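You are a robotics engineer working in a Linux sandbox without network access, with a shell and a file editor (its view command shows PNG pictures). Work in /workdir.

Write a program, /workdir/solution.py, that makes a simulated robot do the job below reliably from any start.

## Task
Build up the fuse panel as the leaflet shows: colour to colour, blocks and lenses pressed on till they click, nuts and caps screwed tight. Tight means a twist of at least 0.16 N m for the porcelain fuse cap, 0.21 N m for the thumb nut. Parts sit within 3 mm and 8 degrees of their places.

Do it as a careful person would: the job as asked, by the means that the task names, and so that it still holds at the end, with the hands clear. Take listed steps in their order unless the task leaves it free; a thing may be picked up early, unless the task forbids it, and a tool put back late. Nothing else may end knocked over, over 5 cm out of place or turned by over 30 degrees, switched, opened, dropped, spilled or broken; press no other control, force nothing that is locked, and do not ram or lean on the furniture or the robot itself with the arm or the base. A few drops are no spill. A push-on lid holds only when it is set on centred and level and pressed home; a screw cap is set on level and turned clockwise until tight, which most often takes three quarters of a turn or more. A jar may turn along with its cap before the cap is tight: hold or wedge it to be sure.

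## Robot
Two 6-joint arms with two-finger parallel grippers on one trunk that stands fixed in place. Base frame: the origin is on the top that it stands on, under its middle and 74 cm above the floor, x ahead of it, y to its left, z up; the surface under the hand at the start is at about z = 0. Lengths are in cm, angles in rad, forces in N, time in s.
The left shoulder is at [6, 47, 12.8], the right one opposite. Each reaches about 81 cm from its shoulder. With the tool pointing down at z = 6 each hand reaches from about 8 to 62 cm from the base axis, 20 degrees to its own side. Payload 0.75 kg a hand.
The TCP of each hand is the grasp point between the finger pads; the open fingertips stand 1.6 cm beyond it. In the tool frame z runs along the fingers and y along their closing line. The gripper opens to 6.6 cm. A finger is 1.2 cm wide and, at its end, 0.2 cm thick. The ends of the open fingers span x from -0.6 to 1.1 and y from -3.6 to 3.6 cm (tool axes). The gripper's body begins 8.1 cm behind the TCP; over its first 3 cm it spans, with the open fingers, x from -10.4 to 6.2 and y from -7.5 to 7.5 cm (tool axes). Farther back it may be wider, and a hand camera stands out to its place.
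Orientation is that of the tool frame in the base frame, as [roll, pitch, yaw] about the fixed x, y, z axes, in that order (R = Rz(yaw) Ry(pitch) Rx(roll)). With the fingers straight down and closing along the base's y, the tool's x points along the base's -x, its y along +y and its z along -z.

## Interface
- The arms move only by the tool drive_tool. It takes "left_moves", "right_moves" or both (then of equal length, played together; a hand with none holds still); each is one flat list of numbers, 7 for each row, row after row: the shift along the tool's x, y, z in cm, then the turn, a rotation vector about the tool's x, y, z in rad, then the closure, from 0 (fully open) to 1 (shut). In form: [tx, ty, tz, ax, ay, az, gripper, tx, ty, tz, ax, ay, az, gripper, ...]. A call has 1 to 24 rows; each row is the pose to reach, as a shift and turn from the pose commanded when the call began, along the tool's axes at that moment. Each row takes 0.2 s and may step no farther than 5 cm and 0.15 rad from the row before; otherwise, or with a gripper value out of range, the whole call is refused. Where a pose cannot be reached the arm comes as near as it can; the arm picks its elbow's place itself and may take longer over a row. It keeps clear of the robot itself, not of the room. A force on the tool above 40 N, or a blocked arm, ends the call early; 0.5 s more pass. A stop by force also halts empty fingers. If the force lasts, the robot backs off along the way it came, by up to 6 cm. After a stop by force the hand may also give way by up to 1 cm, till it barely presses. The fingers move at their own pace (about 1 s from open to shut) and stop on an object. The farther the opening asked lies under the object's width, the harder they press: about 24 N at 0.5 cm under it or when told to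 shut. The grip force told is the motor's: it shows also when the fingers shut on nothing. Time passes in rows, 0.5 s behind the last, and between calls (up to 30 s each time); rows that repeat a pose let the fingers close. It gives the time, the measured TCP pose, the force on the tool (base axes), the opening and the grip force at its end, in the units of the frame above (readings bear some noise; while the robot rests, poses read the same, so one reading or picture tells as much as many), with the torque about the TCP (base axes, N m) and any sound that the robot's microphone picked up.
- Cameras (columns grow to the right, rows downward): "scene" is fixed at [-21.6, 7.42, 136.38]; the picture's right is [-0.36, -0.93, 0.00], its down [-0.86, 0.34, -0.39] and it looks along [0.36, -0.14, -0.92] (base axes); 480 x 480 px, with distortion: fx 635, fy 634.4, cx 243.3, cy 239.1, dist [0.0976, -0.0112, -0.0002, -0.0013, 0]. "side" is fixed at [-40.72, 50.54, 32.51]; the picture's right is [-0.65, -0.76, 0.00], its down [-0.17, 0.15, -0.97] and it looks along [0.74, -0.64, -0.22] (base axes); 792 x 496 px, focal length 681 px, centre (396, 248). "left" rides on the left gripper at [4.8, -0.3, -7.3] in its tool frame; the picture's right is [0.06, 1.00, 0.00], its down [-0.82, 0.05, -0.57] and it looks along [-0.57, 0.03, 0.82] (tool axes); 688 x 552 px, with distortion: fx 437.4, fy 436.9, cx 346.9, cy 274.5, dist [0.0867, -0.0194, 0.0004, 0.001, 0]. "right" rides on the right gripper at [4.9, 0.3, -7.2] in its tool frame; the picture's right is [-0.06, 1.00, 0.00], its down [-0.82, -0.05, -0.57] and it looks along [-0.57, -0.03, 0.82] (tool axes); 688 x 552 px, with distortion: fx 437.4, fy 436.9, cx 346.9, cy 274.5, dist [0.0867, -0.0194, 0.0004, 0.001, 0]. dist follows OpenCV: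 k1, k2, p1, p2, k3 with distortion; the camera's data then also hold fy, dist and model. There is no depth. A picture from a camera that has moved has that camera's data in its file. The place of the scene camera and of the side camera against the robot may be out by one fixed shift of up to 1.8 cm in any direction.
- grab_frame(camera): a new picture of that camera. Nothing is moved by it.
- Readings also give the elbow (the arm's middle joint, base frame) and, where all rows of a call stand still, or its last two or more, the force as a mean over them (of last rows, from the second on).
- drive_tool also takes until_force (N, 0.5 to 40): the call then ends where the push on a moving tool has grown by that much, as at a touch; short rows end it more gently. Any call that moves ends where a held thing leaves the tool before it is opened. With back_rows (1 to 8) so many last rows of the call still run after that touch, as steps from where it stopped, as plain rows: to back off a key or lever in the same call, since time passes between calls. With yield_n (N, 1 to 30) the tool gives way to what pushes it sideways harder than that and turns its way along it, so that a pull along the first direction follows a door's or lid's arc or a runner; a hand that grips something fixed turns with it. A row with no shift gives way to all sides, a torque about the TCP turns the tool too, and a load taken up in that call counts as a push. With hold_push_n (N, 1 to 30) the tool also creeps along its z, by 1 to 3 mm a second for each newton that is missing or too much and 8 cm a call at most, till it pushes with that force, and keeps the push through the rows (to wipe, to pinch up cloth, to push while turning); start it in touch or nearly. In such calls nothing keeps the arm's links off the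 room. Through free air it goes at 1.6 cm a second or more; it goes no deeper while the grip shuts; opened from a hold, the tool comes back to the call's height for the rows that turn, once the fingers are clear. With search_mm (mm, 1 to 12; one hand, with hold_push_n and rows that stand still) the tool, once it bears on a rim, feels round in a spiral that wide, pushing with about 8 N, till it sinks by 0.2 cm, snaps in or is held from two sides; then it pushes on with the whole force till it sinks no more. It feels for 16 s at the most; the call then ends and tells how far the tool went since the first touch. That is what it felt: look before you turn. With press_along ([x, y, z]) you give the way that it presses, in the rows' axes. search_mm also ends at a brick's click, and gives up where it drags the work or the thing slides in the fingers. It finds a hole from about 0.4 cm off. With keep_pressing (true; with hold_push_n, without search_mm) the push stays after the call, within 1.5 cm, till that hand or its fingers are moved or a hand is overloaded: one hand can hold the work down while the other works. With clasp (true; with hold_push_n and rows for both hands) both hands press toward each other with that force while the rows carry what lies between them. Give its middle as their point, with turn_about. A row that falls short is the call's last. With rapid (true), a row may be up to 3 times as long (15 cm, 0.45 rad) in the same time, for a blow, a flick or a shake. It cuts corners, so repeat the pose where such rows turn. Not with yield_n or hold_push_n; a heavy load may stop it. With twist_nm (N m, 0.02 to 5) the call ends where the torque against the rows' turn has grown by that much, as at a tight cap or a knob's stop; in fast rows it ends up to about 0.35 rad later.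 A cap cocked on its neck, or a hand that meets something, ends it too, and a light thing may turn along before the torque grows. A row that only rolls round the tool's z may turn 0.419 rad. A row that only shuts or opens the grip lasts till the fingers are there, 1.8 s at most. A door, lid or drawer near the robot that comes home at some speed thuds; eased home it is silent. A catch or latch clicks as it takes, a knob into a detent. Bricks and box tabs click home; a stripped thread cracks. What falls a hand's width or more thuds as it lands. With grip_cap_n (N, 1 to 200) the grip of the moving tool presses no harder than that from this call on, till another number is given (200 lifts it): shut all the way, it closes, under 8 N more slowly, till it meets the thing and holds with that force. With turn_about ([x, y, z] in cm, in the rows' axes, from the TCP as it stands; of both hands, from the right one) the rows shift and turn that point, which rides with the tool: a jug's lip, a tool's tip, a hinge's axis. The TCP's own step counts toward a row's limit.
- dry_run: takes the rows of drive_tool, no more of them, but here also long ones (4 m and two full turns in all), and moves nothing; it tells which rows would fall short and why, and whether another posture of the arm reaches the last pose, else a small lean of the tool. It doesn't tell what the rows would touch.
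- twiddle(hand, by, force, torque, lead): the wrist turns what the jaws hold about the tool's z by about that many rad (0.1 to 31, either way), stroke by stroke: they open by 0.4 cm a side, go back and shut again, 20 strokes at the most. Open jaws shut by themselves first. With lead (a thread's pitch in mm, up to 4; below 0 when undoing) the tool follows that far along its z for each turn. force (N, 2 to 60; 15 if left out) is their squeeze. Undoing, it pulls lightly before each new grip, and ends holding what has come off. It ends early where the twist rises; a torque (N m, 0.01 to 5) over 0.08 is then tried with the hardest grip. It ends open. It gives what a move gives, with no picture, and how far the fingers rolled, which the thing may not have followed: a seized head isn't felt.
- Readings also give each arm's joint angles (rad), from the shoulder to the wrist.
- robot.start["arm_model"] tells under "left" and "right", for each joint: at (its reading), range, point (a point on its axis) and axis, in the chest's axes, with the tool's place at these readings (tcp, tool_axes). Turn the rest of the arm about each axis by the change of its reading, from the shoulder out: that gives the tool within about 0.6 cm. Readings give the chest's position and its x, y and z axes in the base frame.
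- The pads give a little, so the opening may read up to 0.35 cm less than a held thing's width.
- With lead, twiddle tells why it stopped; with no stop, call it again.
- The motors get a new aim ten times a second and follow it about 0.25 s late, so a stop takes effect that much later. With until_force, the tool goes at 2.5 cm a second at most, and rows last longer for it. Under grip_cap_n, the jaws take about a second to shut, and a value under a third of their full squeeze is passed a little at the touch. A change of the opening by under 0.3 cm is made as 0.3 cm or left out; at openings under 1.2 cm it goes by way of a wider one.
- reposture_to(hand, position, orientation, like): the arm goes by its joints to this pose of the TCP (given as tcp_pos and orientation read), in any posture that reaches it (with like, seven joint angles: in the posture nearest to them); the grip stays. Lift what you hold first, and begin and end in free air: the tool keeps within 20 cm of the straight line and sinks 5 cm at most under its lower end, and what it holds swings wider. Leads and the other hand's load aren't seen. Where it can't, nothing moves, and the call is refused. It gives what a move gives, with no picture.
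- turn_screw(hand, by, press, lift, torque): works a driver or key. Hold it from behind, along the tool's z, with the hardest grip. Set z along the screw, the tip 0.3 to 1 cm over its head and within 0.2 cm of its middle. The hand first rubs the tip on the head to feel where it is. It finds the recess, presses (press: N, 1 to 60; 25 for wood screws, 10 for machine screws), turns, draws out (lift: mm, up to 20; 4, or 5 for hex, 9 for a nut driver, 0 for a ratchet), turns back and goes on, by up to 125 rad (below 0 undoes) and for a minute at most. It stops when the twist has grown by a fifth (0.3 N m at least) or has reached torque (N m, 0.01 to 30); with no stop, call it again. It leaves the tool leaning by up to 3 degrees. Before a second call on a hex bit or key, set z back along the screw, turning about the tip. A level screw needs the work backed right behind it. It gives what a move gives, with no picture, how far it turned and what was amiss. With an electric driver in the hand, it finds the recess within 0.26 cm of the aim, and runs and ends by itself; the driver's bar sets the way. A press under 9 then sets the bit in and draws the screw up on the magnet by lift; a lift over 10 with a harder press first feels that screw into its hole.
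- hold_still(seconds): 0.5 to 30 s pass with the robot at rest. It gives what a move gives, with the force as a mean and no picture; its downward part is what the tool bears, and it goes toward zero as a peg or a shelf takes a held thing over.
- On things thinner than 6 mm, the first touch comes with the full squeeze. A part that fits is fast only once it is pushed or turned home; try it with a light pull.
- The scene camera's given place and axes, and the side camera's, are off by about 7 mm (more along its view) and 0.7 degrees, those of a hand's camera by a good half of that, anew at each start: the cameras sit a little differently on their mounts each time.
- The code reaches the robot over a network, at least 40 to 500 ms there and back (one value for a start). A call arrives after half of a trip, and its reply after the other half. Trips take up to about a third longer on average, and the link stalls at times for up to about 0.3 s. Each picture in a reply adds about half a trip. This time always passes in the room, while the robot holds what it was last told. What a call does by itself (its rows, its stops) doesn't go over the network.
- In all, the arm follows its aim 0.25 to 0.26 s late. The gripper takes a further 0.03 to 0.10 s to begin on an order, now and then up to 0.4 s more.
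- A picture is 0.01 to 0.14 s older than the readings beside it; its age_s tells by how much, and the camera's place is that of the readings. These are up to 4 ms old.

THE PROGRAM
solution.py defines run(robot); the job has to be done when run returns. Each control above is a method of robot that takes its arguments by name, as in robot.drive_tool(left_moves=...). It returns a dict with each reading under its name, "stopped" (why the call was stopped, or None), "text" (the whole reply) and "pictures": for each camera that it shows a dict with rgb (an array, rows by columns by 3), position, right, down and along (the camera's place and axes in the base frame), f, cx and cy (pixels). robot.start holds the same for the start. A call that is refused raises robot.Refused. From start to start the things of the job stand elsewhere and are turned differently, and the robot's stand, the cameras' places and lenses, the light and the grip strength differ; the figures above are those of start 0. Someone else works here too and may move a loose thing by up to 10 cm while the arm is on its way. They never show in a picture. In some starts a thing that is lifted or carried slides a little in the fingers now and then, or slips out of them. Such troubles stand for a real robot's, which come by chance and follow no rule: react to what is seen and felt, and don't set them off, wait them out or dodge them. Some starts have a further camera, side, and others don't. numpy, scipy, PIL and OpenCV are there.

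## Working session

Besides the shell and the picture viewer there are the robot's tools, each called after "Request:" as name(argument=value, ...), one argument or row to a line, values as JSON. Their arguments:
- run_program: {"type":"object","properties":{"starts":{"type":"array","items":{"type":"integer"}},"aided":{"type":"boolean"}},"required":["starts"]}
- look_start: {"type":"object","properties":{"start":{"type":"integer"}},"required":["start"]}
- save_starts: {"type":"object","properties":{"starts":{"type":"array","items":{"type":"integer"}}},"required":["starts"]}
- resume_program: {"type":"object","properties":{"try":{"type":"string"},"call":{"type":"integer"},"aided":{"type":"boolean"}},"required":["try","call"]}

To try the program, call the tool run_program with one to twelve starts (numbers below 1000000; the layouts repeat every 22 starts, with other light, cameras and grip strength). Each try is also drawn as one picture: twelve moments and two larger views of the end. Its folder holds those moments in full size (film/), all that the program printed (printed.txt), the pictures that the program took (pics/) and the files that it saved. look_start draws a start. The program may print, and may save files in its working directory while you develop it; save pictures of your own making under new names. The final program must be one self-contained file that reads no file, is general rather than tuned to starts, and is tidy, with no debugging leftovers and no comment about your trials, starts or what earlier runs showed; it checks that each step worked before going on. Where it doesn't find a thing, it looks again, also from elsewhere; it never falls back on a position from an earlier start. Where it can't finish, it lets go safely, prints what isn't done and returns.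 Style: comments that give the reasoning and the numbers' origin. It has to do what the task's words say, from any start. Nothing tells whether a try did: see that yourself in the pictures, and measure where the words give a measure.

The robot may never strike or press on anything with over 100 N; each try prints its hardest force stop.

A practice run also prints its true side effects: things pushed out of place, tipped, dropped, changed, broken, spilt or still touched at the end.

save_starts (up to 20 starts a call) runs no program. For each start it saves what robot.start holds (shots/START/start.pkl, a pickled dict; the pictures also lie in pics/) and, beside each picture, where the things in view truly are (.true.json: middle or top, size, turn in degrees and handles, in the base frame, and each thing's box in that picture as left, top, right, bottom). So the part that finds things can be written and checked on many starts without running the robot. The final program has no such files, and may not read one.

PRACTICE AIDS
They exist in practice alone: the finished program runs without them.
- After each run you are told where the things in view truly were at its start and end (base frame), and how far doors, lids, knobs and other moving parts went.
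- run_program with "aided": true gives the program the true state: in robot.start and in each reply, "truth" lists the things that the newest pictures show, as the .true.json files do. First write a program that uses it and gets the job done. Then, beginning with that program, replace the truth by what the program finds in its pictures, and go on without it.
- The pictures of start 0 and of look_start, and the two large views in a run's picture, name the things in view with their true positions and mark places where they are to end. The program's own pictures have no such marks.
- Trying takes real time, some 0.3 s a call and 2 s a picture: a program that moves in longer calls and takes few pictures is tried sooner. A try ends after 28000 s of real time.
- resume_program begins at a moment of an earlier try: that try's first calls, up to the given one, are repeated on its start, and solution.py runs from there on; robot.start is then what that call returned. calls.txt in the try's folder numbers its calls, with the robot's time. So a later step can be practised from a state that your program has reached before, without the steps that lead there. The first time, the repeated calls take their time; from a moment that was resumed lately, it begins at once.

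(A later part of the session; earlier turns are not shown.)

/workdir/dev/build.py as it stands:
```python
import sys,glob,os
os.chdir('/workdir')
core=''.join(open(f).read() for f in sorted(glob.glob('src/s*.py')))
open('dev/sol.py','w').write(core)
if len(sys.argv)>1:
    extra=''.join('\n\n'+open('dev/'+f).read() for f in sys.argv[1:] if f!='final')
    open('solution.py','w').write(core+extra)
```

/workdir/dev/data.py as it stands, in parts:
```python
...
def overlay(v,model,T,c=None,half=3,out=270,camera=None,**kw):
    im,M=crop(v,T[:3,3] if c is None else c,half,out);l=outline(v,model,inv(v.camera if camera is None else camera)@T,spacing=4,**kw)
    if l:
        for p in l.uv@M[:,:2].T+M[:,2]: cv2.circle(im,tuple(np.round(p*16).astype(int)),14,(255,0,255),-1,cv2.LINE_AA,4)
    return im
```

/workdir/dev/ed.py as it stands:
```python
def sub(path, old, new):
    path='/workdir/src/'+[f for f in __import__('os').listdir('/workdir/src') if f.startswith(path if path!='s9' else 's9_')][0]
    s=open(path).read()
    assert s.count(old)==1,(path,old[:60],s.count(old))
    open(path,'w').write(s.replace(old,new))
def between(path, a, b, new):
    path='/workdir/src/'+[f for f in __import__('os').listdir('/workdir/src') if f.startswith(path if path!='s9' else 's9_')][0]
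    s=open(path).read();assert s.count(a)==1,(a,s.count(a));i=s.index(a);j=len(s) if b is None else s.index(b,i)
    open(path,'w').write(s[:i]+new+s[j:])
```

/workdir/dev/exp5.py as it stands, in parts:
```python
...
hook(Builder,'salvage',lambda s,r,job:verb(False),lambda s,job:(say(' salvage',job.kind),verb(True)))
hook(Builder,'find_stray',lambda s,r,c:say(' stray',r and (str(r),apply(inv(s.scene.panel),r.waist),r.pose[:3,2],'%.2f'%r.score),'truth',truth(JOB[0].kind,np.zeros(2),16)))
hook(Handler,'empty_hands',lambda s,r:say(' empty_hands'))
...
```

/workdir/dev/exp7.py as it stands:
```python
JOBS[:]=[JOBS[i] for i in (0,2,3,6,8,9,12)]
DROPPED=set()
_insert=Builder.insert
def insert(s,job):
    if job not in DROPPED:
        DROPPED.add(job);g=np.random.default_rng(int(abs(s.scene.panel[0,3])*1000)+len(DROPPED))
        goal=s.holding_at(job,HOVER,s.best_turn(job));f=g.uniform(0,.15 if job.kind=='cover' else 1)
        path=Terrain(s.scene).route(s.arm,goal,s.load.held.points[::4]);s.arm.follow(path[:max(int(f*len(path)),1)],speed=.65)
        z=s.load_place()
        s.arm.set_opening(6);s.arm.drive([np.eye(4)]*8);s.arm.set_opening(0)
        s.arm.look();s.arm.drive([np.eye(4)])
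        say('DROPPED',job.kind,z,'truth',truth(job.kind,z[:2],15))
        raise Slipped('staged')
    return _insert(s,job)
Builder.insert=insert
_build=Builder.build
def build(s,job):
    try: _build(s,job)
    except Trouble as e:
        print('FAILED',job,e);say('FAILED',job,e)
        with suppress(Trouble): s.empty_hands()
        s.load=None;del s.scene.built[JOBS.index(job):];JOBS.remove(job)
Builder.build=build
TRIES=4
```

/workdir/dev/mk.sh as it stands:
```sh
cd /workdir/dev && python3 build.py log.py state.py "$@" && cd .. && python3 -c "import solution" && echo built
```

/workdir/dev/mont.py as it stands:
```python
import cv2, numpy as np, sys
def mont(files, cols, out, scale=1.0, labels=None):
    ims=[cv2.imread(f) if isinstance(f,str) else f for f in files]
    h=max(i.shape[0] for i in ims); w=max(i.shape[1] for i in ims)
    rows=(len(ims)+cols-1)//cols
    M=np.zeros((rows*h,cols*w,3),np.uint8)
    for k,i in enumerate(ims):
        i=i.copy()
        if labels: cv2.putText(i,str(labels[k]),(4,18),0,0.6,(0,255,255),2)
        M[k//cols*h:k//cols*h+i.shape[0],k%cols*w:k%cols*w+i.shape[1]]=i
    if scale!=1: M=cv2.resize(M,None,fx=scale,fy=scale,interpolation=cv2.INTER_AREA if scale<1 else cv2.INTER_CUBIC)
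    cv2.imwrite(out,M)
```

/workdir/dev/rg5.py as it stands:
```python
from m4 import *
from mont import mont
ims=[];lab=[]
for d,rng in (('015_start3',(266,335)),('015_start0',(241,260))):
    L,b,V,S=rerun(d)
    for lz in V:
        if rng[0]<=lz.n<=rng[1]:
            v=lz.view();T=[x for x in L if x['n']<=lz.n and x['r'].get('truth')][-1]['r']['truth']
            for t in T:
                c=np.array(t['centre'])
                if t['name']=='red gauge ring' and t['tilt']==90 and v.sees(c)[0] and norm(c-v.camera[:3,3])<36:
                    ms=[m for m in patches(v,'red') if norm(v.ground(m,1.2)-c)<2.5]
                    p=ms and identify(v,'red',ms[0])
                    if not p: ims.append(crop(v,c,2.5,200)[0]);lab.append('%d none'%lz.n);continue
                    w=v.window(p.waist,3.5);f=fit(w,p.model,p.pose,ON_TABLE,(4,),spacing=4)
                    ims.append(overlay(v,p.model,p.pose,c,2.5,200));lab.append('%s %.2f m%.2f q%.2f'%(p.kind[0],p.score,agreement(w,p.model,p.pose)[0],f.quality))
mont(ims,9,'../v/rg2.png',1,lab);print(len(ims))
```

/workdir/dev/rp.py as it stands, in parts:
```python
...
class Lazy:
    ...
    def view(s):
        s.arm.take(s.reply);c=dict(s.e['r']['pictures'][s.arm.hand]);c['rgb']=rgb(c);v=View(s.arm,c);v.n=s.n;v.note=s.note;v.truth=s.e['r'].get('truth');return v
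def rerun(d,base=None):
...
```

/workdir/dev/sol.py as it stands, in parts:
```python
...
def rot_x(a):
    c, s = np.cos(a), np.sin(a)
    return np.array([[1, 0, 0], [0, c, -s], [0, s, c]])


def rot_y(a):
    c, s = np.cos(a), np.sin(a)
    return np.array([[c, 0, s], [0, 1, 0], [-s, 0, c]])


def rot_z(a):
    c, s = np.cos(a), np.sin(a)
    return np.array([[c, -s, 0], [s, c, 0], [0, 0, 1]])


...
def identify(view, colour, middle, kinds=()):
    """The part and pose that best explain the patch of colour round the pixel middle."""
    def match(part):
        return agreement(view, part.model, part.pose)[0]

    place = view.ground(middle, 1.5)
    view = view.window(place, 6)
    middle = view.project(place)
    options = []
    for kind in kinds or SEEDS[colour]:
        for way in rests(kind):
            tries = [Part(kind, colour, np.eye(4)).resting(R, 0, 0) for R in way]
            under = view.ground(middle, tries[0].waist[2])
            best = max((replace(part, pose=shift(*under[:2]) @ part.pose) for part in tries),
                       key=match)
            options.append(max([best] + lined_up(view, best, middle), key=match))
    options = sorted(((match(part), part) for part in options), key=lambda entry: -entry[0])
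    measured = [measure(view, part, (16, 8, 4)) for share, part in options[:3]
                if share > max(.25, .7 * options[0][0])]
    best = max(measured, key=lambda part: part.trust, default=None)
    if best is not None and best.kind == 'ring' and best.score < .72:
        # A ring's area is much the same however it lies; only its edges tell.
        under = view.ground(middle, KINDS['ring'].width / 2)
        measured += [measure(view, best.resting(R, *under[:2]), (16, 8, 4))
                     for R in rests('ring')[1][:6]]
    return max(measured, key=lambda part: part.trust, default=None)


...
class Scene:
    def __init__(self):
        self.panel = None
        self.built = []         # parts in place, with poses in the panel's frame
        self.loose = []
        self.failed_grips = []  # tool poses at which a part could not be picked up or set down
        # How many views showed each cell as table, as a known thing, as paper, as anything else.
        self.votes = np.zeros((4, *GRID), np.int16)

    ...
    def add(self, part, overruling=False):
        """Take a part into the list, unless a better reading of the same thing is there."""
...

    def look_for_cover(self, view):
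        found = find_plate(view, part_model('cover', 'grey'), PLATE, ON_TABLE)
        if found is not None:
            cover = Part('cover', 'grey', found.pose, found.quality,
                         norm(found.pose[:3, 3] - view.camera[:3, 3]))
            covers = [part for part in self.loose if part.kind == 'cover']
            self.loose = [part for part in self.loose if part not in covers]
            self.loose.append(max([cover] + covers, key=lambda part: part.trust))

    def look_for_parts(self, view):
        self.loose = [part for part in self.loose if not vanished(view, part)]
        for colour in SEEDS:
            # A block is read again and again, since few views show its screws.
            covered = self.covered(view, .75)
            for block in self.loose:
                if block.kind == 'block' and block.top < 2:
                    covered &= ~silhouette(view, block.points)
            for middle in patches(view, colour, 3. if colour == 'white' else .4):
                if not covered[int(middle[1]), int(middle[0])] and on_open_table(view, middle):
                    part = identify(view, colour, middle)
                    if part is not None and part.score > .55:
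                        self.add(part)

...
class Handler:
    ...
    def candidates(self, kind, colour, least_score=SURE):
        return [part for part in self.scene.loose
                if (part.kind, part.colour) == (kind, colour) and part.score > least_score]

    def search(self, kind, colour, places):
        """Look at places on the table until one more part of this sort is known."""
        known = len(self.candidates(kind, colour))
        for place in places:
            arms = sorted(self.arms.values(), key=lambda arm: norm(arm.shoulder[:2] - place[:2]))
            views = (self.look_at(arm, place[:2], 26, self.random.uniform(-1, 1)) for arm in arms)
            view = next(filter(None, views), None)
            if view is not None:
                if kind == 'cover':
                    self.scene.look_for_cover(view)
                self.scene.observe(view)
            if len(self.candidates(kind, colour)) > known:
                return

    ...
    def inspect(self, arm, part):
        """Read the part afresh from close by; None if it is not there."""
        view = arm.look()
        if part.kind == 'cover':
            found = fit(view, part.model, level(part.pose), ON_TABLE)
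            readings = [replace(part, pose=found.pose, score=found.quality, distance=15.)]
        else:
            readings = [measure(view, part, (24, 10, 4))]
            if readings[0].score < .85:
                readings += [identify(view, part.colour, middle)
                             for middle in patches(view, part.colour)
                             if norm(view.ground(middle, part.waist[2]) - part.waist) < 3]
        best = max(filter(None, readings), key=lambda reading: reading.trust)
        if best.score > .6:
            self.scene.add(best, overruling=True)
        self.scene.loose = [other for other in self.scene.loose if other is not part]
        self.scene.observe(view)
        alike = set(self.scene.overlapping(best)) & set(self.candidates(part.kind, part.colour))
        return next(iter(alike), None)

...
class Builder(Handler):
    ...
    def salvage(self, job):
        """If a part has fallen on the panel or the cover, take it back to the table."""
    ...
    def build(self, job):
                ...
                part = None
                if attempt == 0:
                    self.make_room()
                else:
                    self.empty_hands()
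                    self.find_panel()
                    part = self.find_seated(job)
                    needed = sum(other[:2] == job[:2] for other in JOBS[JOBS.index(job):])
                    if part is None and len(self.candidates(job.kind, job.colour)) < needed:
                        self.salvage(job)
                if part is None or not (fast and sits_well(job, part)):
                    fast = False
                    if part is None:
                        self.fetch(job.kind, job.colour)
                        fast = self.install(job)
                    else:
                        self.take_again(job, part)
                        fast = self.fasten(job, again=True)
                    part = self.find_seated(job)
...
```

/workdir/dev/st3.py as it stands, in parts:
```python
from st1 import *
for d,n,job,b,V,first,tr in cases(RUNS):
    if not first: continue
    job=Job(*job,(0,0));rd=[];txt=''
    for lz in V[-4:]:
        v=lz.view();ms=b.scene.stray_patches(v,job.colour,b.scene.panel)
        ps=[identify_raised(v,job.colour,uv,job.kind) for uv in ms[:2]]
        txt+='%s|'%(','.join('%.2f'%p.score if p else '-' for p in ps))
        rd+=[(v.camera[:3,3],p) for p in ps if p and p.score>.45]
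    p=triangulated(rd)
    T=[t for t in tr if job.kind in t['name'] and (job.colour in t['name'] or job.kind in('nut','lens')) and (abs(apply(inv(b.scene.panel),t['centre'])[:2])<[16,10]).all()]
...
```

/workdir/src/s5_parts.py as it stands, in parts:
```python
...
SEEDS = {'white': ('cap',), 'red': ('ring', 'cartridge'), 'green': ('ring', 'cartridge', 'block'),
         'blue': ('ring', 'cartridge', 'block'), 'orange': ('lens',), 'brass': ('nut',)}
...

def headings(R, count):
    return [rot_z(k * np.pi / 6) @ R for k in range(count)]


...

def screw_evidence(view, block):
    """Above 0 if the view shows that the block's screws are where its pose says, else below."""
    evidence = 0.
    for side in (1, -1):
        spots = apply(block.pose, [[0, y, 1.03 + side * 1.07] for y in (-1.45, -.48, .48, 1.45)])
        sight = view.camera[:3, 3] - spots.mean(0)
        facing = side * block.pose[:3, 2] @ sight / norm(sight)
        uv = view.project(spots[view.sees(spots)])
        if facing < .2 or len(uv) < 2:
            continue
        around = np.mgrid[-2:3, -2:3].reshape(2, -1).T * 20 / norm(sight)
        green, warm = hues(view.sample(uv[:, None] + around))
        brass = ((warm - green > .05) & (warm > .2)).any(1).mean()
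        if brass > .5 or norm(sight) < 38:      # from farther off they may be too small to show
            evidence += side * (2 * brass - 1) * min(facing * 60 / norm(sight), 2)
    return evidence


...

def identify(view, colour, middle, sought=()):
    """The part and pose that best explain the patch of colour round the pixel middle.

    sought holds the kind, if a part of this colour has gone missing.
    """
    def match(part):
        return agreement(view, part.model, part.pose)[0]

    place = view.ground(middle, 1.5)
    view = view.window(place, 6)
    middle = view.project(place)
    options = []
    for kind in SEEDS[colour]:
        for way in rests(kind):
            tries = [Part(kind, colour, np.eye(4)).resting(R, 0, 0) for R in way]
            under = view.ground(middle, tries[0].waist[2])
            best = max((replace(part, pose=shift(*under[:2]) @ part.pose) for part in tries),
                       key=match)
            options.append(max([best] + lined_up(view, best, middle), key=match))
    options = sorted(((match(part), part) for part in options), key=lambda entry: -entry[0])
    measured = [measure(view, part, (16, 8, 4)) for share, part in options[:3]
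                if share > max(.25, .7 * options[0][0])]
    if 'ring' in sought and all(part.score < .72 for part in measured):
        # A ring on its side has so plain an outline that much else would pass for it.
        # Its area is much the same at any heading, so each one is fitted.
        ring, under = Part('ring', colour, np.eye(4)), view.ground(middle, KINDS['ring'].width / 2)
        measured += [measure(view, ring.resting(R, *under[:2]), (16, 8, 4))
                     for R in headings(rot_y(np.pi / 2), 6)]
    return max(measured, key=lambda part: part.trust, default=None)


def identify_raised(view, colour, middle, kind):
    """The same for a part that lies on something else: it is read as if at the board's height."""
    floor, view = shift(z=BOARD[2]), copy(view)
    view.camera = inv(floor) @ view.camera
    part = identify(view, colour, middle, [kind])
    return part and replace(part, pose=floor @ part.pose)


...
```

```bash
cd /workdir/dev; cat > /tmp/e8.py <<'EOF'
from ed import *
between('s5',"def headings(R","def screw_evidence",'''def turned(R, count):
    return [rot_z(k * np.pi / 6) @ R for k in range(count)]


def rests(kind):
    """The usual ways that a part lies on a table, as lists of rotations 30 degrees apart."""
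    upright, lying, over = [np.eye(3)], turned(rot_y(np.pi / 2), 12), [rot_x(np.pi)]
    # Which end of a block or ring is its top is settled afterwards.
    return {'block': [turned(np.eye(3), 6), lying, turned(rot_x(np.pi / 2), 12)],
            'ring': [upright], 'cartridge': [upright, lying]}.get(kind, [upright, lying, over])


'''.replace('turned(','headed('))
sub('s5',"for R in headings(rot_y(np.pi / 2), 6)]","for R in headed(rot_y(np.pi / 2), 6)]")
sub('s5','''def identify(view, colour, middle, sought=()):
    """The part and pose that best explain the patch of colour round the pixel middle.

    sought holds the kind, if a part of this colour has gone missing.
    """
''','''def identify(view, colour, middle, kinds=(), tumbled=False):
    """The part and pose that best explain the patch of colour round the pixel middle.

    A ring on its side has so plain an outline that other things would pass
    for it. It is thought of only if tumbled says that there may be one.
    """
''')
sub('s5',"    for kind in SEEDS[colour]:\n","    for kind in kinds or SEEDS[colour]:\n")
sub('s5','''    if 'ring' in sought and all(part.score < .72 for part in measured):
        # A ring on its side has so plain an outline that much else would pass for it.
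        # Its area is much the same at any heading, so each one is fitted.
''','''    if tumbled and all(part.score < .72 for part in measured):
        # Its area is much the same at any heading, so each one is fitted.
''')
sub('s5',"identify(view, colour, middle, [kind])","identify(view, colour, middle, [kind], kind == 'ring')")
sub('s6',"""        self.failed_grips = []""","""        self.missed = set()     # the sorts of part, as (kind, colour), that had to be searched for
        self.failed_grips = []""")
sub('s6',"""                    part = identify(view, colour, middle)
""","""                    part = self.identify(view, colour, middle)
""")
sub('s6',"""    def look_for_cover(self, view):""","""    def identify(self, view, colour, middle):
        return identify(view, colour, middle, tumbled=('ring', colour) in self.missed)

    def look_for_cover(self, view):""")
sub('s8',"""                readings += [identify(view, part.colour, middle)""","""                readings += [self.scene.identify(view, part.colour, middle)""")
sub('s8',"""        known = len(self.candidates(kind, colour))
        for place in places:""","""        known = len(self.candidates(kind, colour))
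        self.scene.missed.add((kind, colour))
        for place in places:""")
EOF
PYTHONPATH=. python3 /tmp/e8.py; python3 build.py; sed -i "s/identify(v,'red',ms\[0\])/identify(v,'red',ms[0],tumbled=True)/" rg5.py; python3 rg5.py; (python3 sv1.py 012_start{0,1,2,3,4,5,6,7,8,10,11} > /tmp/sv_a.txt 2>&1 &) ; timeout 570 python3 sv1.py 014_start{9,12,13,14,15,16,17,18,19,20,21} > /tmp/sv_b.txt 2>&1; sleep 5; cat /tmp/sv_a.txt /tmp/sv_b.txt; python3 st3.py 2>&1 | sed 's/array//g' | grep " ring "
```

```text
20
012_start0 7s 18 18 new [] gone []
012_start1 9s 19 20 new [] gone []
012_start2 8s 17 17 new [] gone []
012_start3 9s 18 18 new [] gone []
012_start4 11s 18 19 new ['blue block 0.72 up0'] gone []
012_start5 10s 17 17 new [] gone []
012_start6 11s 17 17 new [] gone []
012_start7 9s 17 17 new [] gone []
012_start8 10s 18 18 new [] gone []
012_start10 14s 18 18 new [] gone []
012_start11 12s 18 18 new ['red ring 0.56 up1'] gone ['white cap 0.55 up-1']
014_start9 11s 18 19 new [] gone []
014_start12 12s 19 19 new [] gone []
014_start13 11s 19 20 new [] gone []
014_start14 7s 18 18 new [] gone []
014_start15 10s 19 19 new ['red ring 0.61 up1'] gone []
014_start16 9s 18 18 new [] gone []
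014_start17 11s 18 17 new [] gone ['white cap 0.55 up-0']
014_start18 10s 17 18 new ['blue block 0.55 up0'] gone []
014_start19 13s 19 18 new [] gone ['white cap 0.56 up0']
014_start20 10s 17 19 new ['green block 0.70 up0'] gone []
014_start21 10s 19 19 new [] gone []
start0 274 ring 0.13,0.12|0.12|0.15|0.19| truth [] -> None None
start1 276 ring 0.22|0.72|0.12,0.13|0.14,0.17| truth [(([ 20.5, -16.6,   2.4]), 180)] -> None None
start2 270 ring 0.09,0.10|0.17,0.25|0.83,0.10|0.51,0.14| truth [(([ 25.2, -16.4,   4.5]), 40)] -> (([ 25.05, -16.17,   4.29]), 90) -0.9 op 3.6/1.8 tipz 4.1
start3 360 ring 0.25,0.12|0.15,0.22|0.10,0.11|0.16,0.12| truth [] -> None None
start5 281 ring 0.86,0.10|0.84,0.17|0.84,0.17|0.55,0.18| truth [(([ 26.4, -17.7,   2.4]), 0)] -> (([ 25.79, -17.46,   2.18]), 0) -1.0 op 4.3/2.5 tipz 1.7
start7 297 ring 0.84,0.10|0.60,0.14|0.14,0.00|0.69,0.17| truth [(([ 28.2, -15.9,   4. ]), 3)] -> (([ 27.92, -15.92,   3.94]), 0) -1.6 op 4.3/2.5 tipz 3.5
```

View /workdir/v/rg2.png

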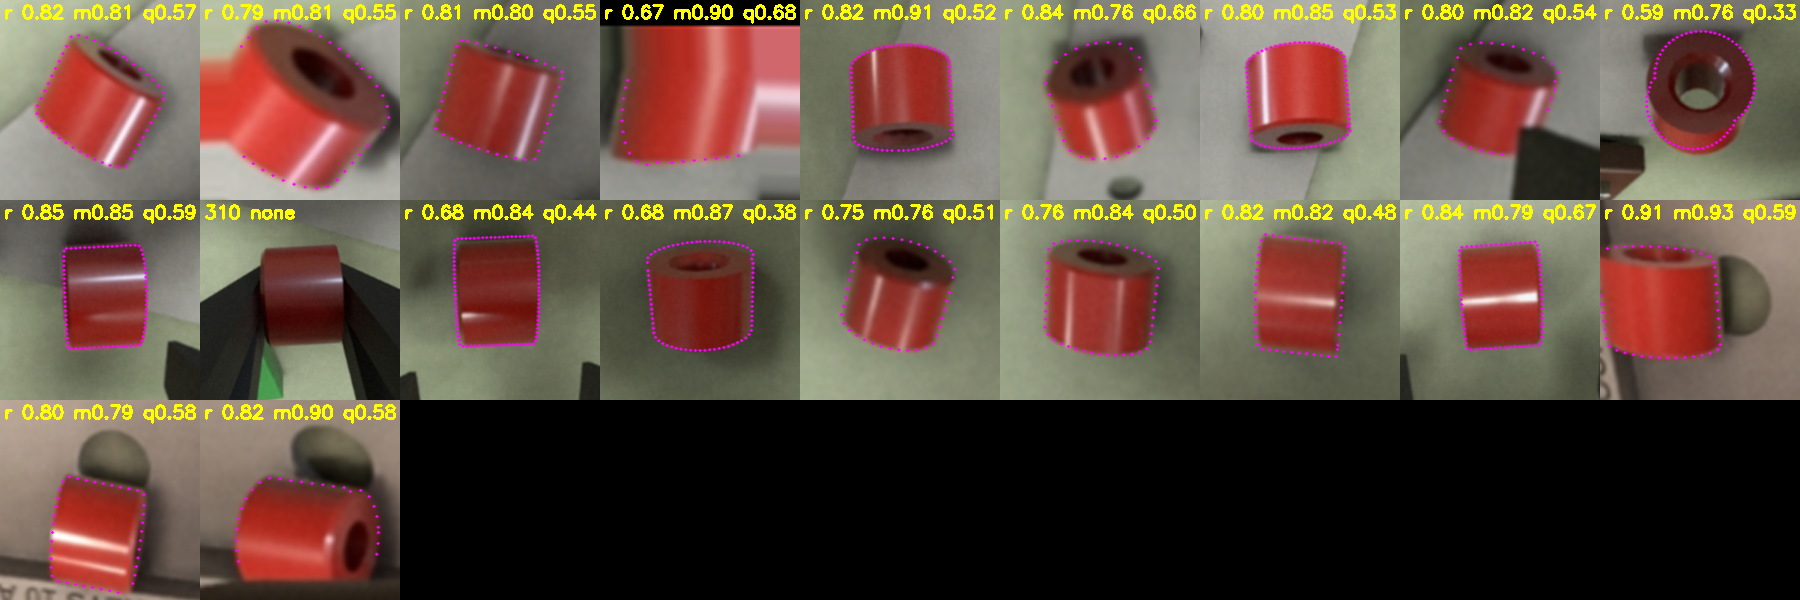

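```bash
cd /workdir/dev; cat > sv2.py <<'EOF'
from m4 import *
from mont import mont
ims=[];lab=[]
for d in ('012_start4','014_start20','014_start18','012_start0','014_start15'):
    L,b,V,S=rerun(d);n0=[e['n'] for e in L if e['name']=='note' and e['kw'].get('kind')=='state'][0]
    old=b.scene.loose;P=b.scene.panel;sc=Scene();sc.panel=P;sc.loose=[p for p in old if p.kind=='cover']
    views=[lz.view() for lz in V if lz.n<=n0];src={}
    for v in views*2:
        sc.look_for_parts(v)
        for p in sc.loose: src.setdefault((round(p.score,5),str(p)),v)
    for p in sc.loose:
        if p.score<.76 and p.kind!='cover':
            v=src[round(p.score,5),str(p)];ims.append(overlay(v,p.model,p.pose,p.waist,5,260));lab.append('%s %s %.2f d%d'%(d[9:],p,p.score,p.distance))
mont(ims,6,'../v/rg2.png',1,lab)
EOF
python3 sv2.py
```

```text
(no output)
```

View /workdir/v/rg2.png

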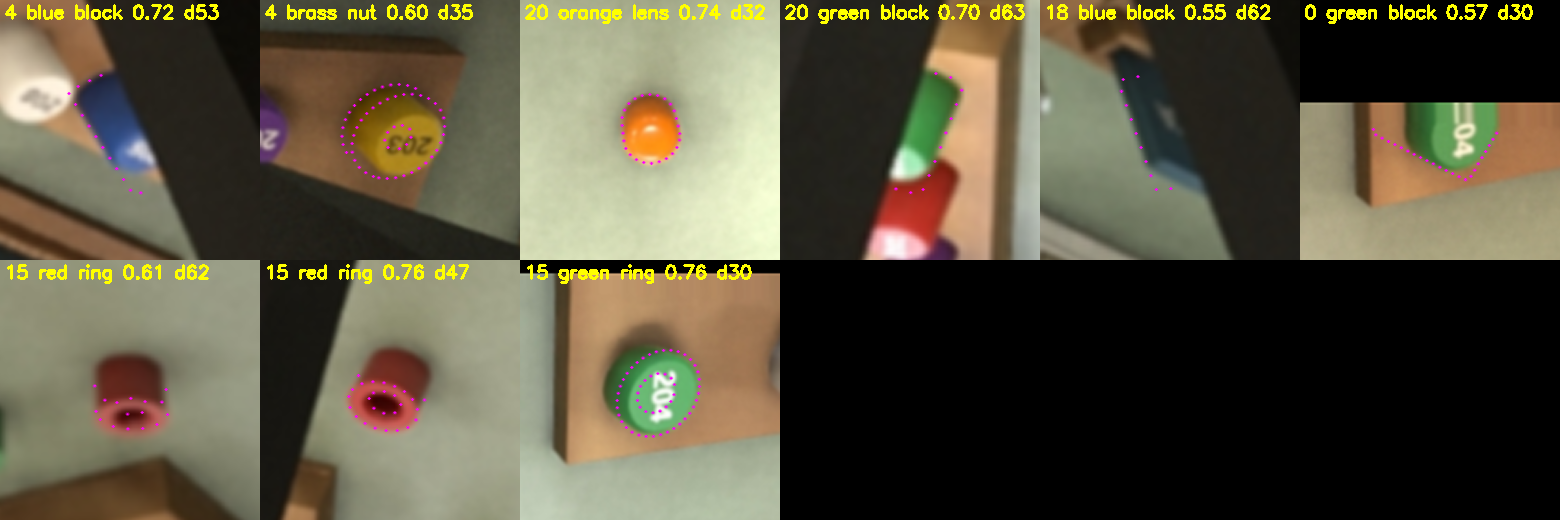

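```bash
cd /workdir/dev; cat > /tmp/e9.py <<'EOF'
from ed import *
sub('s9',"""                    if part is None and len(self.candidates(job.kind, job.colour)) < needed:
                        self.salvage(job)
""","""                    missing = len(self.candidates(job.kind, job.colour)) < needed
                    if part is None and (missing or attempt > 1):
                        self.salvage(job)
""")
EOF
PYTHONPATH=. python3 /tmp/e9.py; sed -i "s/lambda s,r,c:say(' stray'/lambda s,r,job:say(' stray'/" exp5.py; sh mk.sh exp5.py exp7.py; python3 -m pyflakes sol.py 2>/dev/null
```

```text
built
```

Request:
run_program(
  starts=[4,6,8,11,13,16],
  aided=true,
)

```text
start 4: the program ran to its end; ended at 1849 s after 986 calls; force stops 0; side effects: none; picture: runs/016_start4/film.png
truly, at the start (base frame, cm): fuse panel middle [15.3, -22.6, 3.0], turned 177.0 degrees; cover plate middle [44.5, -20.0, 0.9], turned -90.0 degrees; green gauge ring middle [29.4, 0.6, 0.9], turned -25.0 degrees; green fuse cartridge middle [26.0, -5.8, 2.4], turned -162.0 degrees; red gauge ring middle [52.0, 13.2, 0.9], turned -108.0 degrees; red fuse cartridge middle [48.2, 6.9, 2.4], turned -91.0 degrees; blue gauge ring middle [31.0, -11.3, 0.9], turned 172.0 degrees; blue fuse cartridge middle [20.2, -0.9, 2.4], turned 19.0 degrees; blue terminal block middle [39.7, -44.1, 0.8], turned -102.0 degrees; green terminal block middle [33.3, -31.8, 0.8], turned -117.0 degrees; thumb nut middle [41.7, -49.0, 0.8], turned 93.0 degrees; thumb nut middle [22.8, -36.5, 0.8], turned -57.0 degrees; lamp lens middle [50.7, -38.1, 1.1], turned 178.0 degrees; lamp lens middle [10.2, -35.3, 1.1], turned -57.0 degrees; lamp lens middle [30.0, -50.8, 1.1], turned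 -41.0 degrees; porcelain fuse cap middle [36.0, 15.2, 2.1], turned 61.0 degrees
truly, at the end (base frame, cm): fuse panel middle [15.3, -22.6, 3.0], turned 177.0 degrees; cover plate middle [15.2, -22.6, 4.9], turned 177.0 degrees; green gauge ring middle [21.7, -26.0, 4.0], turned 133.0 degrees; green fuse cartridge middle [25.6, -5.7, 1.1], turned -131.0 degrees; red gauge ring middle [15.2, -25.6, 4.0], turned 52.0 degrees; red fuse cartridge middle [16.3, -11.8, 1.1], turned 36.0 degrees; blue gauge ring middle [31.0, -11.3, 0.9], turned 173.0 degrees; blue fuse cartridge middle [20.2, -0.9, 2.4], turned 19.0 degrees; blue terminal block middle [25.9, -25.9, 2.6], turned -3.0 degrees; green terminal block middle [33.5, -32.0, 0.8], turned -118.0 degrees; thumb nut middle [26.3, -19.1, 5.2], turned -107.0 degrees; thumb nut middle [14.4, -39.5, 1.4], turned -51.0 degrees; lamp lens middle [50.7, -38.1, 1.1], turned 178.0 degrees; lamp lens middle [29.3, -33.7, 1.0], turned 14.0 degrees; lamp lens middle [15.5, -18.5, 5.5], turned 44.0 degrees; porcelain fuse cap middle [36.0, 15.2, 2.1], turned 61.0 degrees
trouble: staged
trouble: staged
trouble: staged
trouble: staged
trouble: no red cartridge is to be had
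trouble: no red cartridge is to be had
trouble: no red cartridge is to be had
FAILED Job(kind='cartridge', colour='red', place=(0.0, 3.0)) no red cartridge is to be had
trouble: staged
trouble: staged
trouble: staged
clock 1849.0 calls 986

start 6: the program ran to its end; ended at 1782 s after 835 calls; force stops 0; side effects: none; picture: runs/016_start6/film.png
truly, at the start (base frame, cm): fuse panel middle [23.4, -10.8, 3.0], turned -91.0 degrees; cover plate middle [39.5, -10.0, 0.9], turned -90.0 degrees; green gauge ring middle [27.6, 21.7, 0.9], turned 156.0 degrees; green fuse cartridge middle [31.5, 6.9, 2.4], turned 167.0 degrees; red gauge ring middle [11.7, 4.5, 0.9], turned -15.0 degrees; red fuse cartridge middle [10.1, -4.8, 2.4], turned -109.0 degrees; blue gauge ring middle [14.5, 20.6, 0.9], turned -63.0 degrees; blue fuse cartridge middle [47.1, 15.8, 2.4], turned -33.0 degrees; blue terminal block middle [39.2, -29.0, 0.8], turned 24.0 degrees; green terminal block middle [31.8, -41.8, 0.8], turned -13.0 degrees; thumb nut middle [39.6, -40.0, 0.8], turned 9.0 degrees; thumb nut middle [19.1, -29.2, 0.8], turned 145.0 degrees; lamp lens middle [39.2, -45.0, 1.1], turned -165.0 degrees; lamp lens middle [12.2, -31.3, 1.1], turned 141.0 degrees; lamp lens middle [2.6, -12.3, 1.1], turned 73.0 degrees; porcelain fuse cap middle [26.0, 14.4, 2.1], turned 112.0 degrees
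truly, at the end (base frame, cm): fuse panel middle [23.4, -10.8, 3.0], turned -91.0 degrees; cover plate middle [23.4, -10.6, 4.9], turned -91.0 degrees; green gauge ring middle [26.5, -4.3, 4.0], turned 28.0 degrees; green fuse cartridge middle [31.5, 6.9, 2.4], turned 167.0 degrees; red gauge ring middle [26.3, -10.9, 4.0], turned 16.0 degrees; red fuse cartridge middle [26.4, -10.8, 5.9], turned -108.0 degrees; blue gauge ring middle [14.5, 20.6, 0.9], turned -63.0 degrees; blue fuse cartridge middle [47.1, 15.8, 2.4], turned -33.0 degrees; blue terminal block middle [26.2, 0.0, 2.6], turned -91.0 degrees; green terminal block middle [31.8, -41.8, 0.8], turned -13.0 degrees; thumb nut middle [19.4, 0.1, 5.2], turned -140.0 degrees; thumb nut middle [20.4, -17.4, 5.8], turned -99.0 degrees; lamp lens middle [20.0, -14.4, 5.4], turned 84.0 degrees; lamp lens middle [12.2, -31.3, 1.1], turned 141.0 degrees; lamp lens middle [19.2, -10.7, 5.5], turned 177.0 degrees; porcelain fuse cap middle [26.0, 14.4, 2.1], turned 112.0 degrees
trouble: staged
trouble: staged
trouble: staged
trouble: staged
trouble: staged
trouble: staged
trouble: staged
clock 1781.4 calls 835

start 8: the program ran to its end; ended at 1771 s after 949 calls; force stops 0; side effects: none; picture: runs/016_start8/film.png
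truly, at the start (base frame, cm): fuse panel middle [27.4, -15.9, 3.0], turned -90.0 degrees; cover plate middle [45.1, -17.7, 0.9], turned -94.0 degrees; green gauge ring middle [36.6, 26.2, 0.9], turned 35.0 degrees; green fuse cartridge middle [20.6, 13.9, 2.4], turned -15.0 degrees; red gauge ring middle [50.5, 4.3, 0.9], turned 107.0 degrees; red fuse cartridge middle [9.5, 1.0, 2.4], turned -104.0 degrees; blue gauge ring middle [14.1, -2.5, 0.9], turned 125.0 degrees; blue fuse cartridge middle [50.2, 20.9, 2.4], turned -84.0 degrees; blue terminal block middle [50.3, -35.6, 0.8], turned 86.0 degrees; green terminal block middle [30.0, -37.9, 0.8], turned 127.0 degrees; thumb nut middle [47.6, -46.2, 0.8], turned -178.0 degrees; thumb nut middle [33.0, -51.3, 0.8], turned 32.0 degrees; lamp lens middle [31.9, -43.9, 1.1], turned 25.0 degrees; lamp lens middle [10.4, -23.9, 1.1], turned -71.0 degrees; lamp lens middle [19.5, -34.9, 1.1], turned 38.0 degrees; porcelain fuse cap middle [13.6, -13.1, 2.1], turned 59.0 degrees
truly, at the end (base frame, cm): fuse panel middle [27.4, -16.0, 3.0], turned -90.0 degrees; cover plate middle [27.4, -15.9, 4.9], turned -89.0 degrees; green gauge ring middle [30.4, -9.4, 4.0], turned 16.0 degrees; green fuse cartridge middle [20.6, 13.9, 2.4], turned -15.0 degrees; red gauge ring middle [30.4, -16.0, 4.0], turned 51.0 degrees; red fuse cartridge middle [30.4, -15.9, 5.9], turned -93.0 degrees; blue gauge ring middle [14.1, -2.5, 0.9], turned 125.0 degrees; blue fuse cartridge middle [50.2, 20.9, 2.4], turned -84.0 degrees; blue terminal block middle [37.7, -6.6, 0.8], turned -2.0 degrees; green terminal block middle [30.0, -37.9, 0.8], turned 127.0 degrees; thumb nut middle [23.2, -5.2, 5.2], turned 20.0 degrees; thumb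 nut middle [33.0, -51.3, 0.8], turned 32.0 degrees; lamp lens middle [23.2, -16.0, 5.5], turned 86.0 degrees; lamp lens middle [10.7, -16.0, 1.1], turned -72.0 degrees; lamp lens middle [19.5, -34.9, 1.1], turned 38.0 degrees; porcelain fuse cap middle [7.8, -9.6, 2.1], turned -31.0 degrees
trouble: staged
trouble: no blue block is to be had
trouble: no blue block is to be had
trouble: no blue block is to be had
FAILED Job(kind='block', colour='blue', place=(-10.8, 2.6)) no blue block is to be had
trouble: staged
trouble: staged
trouble: staged
trouble: staged
trouble: staged
trouble: staged
clock 1770.6 calls 949

start 11: the program ran to its end; ended at 1588 s after 857 calls; force stops 0; side effects: none; picture: runs/016_start11/film.png
truly, at the start (base frame, cm): fuse panel middle [27.3, -14.7, 3.0], turned -89.0 degrees; cover plate middle [43.6, -13.0, 0.9], turned -92.0 degrees; green gauge ring middle [34.0, 10.1, 0.9], turned -27.0 degrees; green fuse cartridge middle [28.5, 15.2, 2.4], turned -169.0 degrees; red gauge ring middle [59.3, 11.4, 0.9], turned -137.0 degrees; red fuse cartridge middle [31.5, 20.8, 2.4], turned 78.0 degrees; blue gauge ring middle [51.1, 14.3, 0.9], turned -59.0 degrees; blue fuse cartridge middle [43.1, 23.7, 1.0], turned 5.0 degrees; blue terminal block middle [47.8, -45.9, 0.8], turned -114.0 degrees; green terminal block middle [41.3, -45.7, 0.8], turned 177.0 degrees; thumb nut middle [28.6, -33.8, 0.8], turned -100.0 degrees; thumb nut middle [36.4, -36.8, 0.8], turned -168.0 degrees; lamp lens middle [11.5, -13.9, 1.1], turned -149.0 degrees; lamp lens middle [41.2, -36.6, 1.1], turned -40.0 degrees; lamp lens middle [30.4, -40.1, 1.1], turned -140.0 degrees; porcelain fuse cap middle [4.7, 14.5, 2.1],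 turned 5.0 degrees
truly, at the end (base frame, cm): fuse panel middle [27.3, -14.6, 3.0], turned -89.0 degrees; cover plate middle [27.3, -14.5, 4.9], turned -89.0 degrees; green gauge ring middle [30.2, -8.0, 4.0], turned -52.0 degrees; green fuse cartridge middle [28.5, 15.2, 2.4], turned -169.0 degrees; red gauge ring middle [30.2, -14.5, 4.0], turned -84.0 degrees; red fuse cartridge middle [25.0, -9.8, 2.6], turned 160.0 degrees; blue gauge ring middle [51.1, 14.3, 0.9], turned -59.0 degrees; blue fuse cartridge middle [43.1, 23.7, 1.0], turned 5.0 degrees; blue terminal block middle [29.7, -3.8, 2.6], turned 91.0 degrees; green terminal block middle [41.3, -45.7, 0.8], turned 177.0 degrees; thumb nut middle [31.0, -10.6, 5.2], turned 167.0 degrees; thumb nut middle [22.9, -3.9, 5.2], turned -157.0 degrees; lamp lens middle [11.5, -13.9, 1.1], turned -149.0 degrees; lamp lens middle [23.1, -14.7, 5.5], turned 5.0 degrees; lamp lens middle [32.4, -41.6, 1.0], turned -168.0 degrees; porcelain fuse cap middle [4.7, 14.5, 2.1], turned 5.0 degrees
trouble: staged
trouble: staged
trouble: staged
trouble: staged
trouble: the red cartridge could not be taken off the panel
trouble: the red cartridge could not be taken off the panel
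trouble: the red cartridge could not be taken off the panel
FAILED Job(kind='cartridge', colour='red', place=(0.0, 3.0)) the red cartridge could not be taken off the panel
trouble: staged
trouble: staged
trouble: staged
clock 1588.2 calls 857

start 13: the program ran to its end; ended at 2647 s after 1190 calls; force stops 0; side effects: none; picture: runs/016_start13/film.png
truly, at the start (base frame, cm): fuse panel middle [28.0, -14.9, 3.0], turned -86.0 degrees; cover plate middle [44.5, -15.0, 0.9], turned -90.0 degrees; green gauge ring middle [44.6, 23.4, 0.9], turned -84.0 degrees; green fuse cartridge middle [57.2, 11.7, 2.4], turned -81.0 degrees; red gauge ring middle [25.9, 10.6, 0.9], turned 153.0 degrees; red fuse cartridge middle [53.1, 12.7, 2.4], turned -2.0 degrees; blue gauge ring middle [33.8, 2.3, 0.9], turned -154.0 degrees; blue fuse cartridge middle [50.0, 1.3, 2.4], turned -92.0 degrees; blue terminal block middle [42.4, -34.5, 0.8], turned -107.0 degrees; green terminal block middle [25.8, -48.7, 0.8], turned 108.0 degrees; thumb nut middle [15.1, -10.4, 0.8], turned -172.0 degrees; thumb nut middle [29.2, -37.9, 0.8], turned -166.0 degrees; lamp lens middle [47.3, -40.0, 1.1], turned -34.0 degrees; lamp lens middle [35.4, -41.6, 1.1], turned 140.0 degrees; lamp lens middle [15.4, -31.3, 1.1], turned 19.0 degrees; porcelain fuse cap middle [26.5, 23.0, 2.1], turned -165.0 degrees
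truly, at the end (base frame, cm): fuse panel middle [28.1, -14.8, 3.0], turned -87.0 degrees; cover plate middle [28.1, -14.7, 4.9], turned -86.0 degrees; green gauge ring middle [20.6, -2.9, 2.4], turned 153.0 degrees; green fuse cartridge middle [57.2, 11.7, 2.4], turned -81.0 degrees; red gauge ring middle [31.0, -14.7, 4.0], turned 152.0 degrees; red fuse cartridge middle [31.0, -14.7, 5.9], turned -142.0 degrees; blue gauge ring middle [33.8, 2.3, 0.9], turned -154.0 degrees; blue fuse cartridge middle [50.0, 1.3, 2.4], turned -92.0 degrees; blue terminal block middle [30.0, -3.9, 2.6], turned -86.0 degrees; green terminal block middle [25.8, -48.7, 0.8], turned 108.0 degrees; thumb nut middle [23.2, -4.3, 5.2], turned -31.0 degrees; thumb nut middle [30.8, -8.1, 4.8], turned -102.0 degrees; lamp lens middle [47.3, -40.0, 1.1], turned -34.0 degrees; lamp lens middle [33.2, -51.1, 1.0], turned -147.0 degrees; lamp lens middle [23.9, -15.1, 5.5], turned 9.0 degrees; porcelain fuse cap middle [26.5, 23.0, 2.1], turned -165.0 degrees
trouble: staged
trouble: staged
trouble: no green ring is to be had
trouble: no green ring is to be had
trouble: no green ring is to be had
FAILED Job(kind='ring', colour='green', place=(-6.5, 3.0)) no green ring is to be had
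trouble: staged
trouble: staged
trouble: staged
trouble: staged
trouble: staged
clock 2646.8 calls 1190

start 16: the program ran to its end; ended at 2142 s after 999 calls; force stops 0; side effects: none; picture: runs/016_start16/film.png
truly, at the start (base frame, cm): fuse panel middle [15.5, -19.0, 3.0], turned -1.0 degrees; cover plate middle [39.5, -10.0, 0.9], turned -90.0 degrees; green gauge ring middle [16.7, 16.4, 0.9], turned -59.0 degrees; green fuse cartridge middle [3.1, 19.8, 2.4], turned -70.0 degrees; red gauge ring middle [28.9, 24.4, 0.9], turned 80.0 degrees; red fuse cartridge middle [10.0, 16.7, 2.4], turned 72.0 degrees; blue gauge ring middle [19.1, 5.6, 0.9], turned -62.0 degrees; blue fuse cartridge middle [23.8, 15.9, 2.4], turned 169.0 degrees; blue terminal block middle [2.2, -33.0, 0.8], turned 59.0 degrees; green terminal block middle [25.1, -43.0, 0.8], turned -140.0 degrees; thumb nut middle [36.4, -29.7, 0.8], turned -77.0 degrees; thumb nut middle [36.9, -35.3, 0.8], turned 84.0 degrees; lamp lens middle [44.4, -33.5, 1.1], turned 147.0 degrees; lamp lens middle [26.7, -37.0, 1.1], turned -47.0 degrees; lamp lens middle [13.6, -32.6, 1.1], turned -50.0 degrees; porcelain fuse cap middle [16.7, -2.5, 2.1], turned 178.0 degrees
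truly, at the end (base frame, cm): fuse panel middle [15.4, -19.0, 3.0], turned -1.0 degrees; cover plate middle [15.5, -18.9, 4.9], turned -1.0 degrees; green gauge ring middle [9.0, -15.9, 4.5], turned -86.0 degrees; green fuse cartridge middle [3.1, 19.8, 2.4], turned -70.0 degrees; red gauge ring middle [15.4, -16.1, 4.0], turned 149.0 degrees; red fuse cartridge middle [15.5, -15.9, 6.0], turned -45.0 degrees; blue gauge ring middle [19.1, 5.6, 0.9], turned -62.0 degrees; blue fuse cartridge middle [23.8, 15.9, 2.4], turned 169.0 degrees; blue terminal block middle [4.7, -16.3, 2.6], turned 179.0 degrees; green terminal block middle [25.1, -43.0, 0.8], turned -140.0 degrees; thumb nut middle [4.6, -23.1, 5.2], turned -78.0 degrees; thumb nut middle [36.9, -35.3, 0.8], turned 84.0 degrees; lamp lens middle [15.4, -23.2, 5.5], turned -19.0 degrees; lamp lens middle [22.8, -27.9, 1.0], turned 25.0 degrees; lamp lens middle [13.6, -32.6, 1.1], turned -50.0 degrees; porcelain fuse cap middle [16.7, -2.5, 2.1], turned 178.0 degrees
trouble: staged
trouble: staged
trouble: no green ring is to be had
trouble: no green ring is to be had
trouble: no green ring is to be had
FAILED Job(kind='ring', colour='green', place=(-6.5, 3.0)) no green ring is to be had
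trouble: staged
trouble: staged
trouble: staged
trouble: staged
trouble: staged
clock 2141.3 calls 999
```

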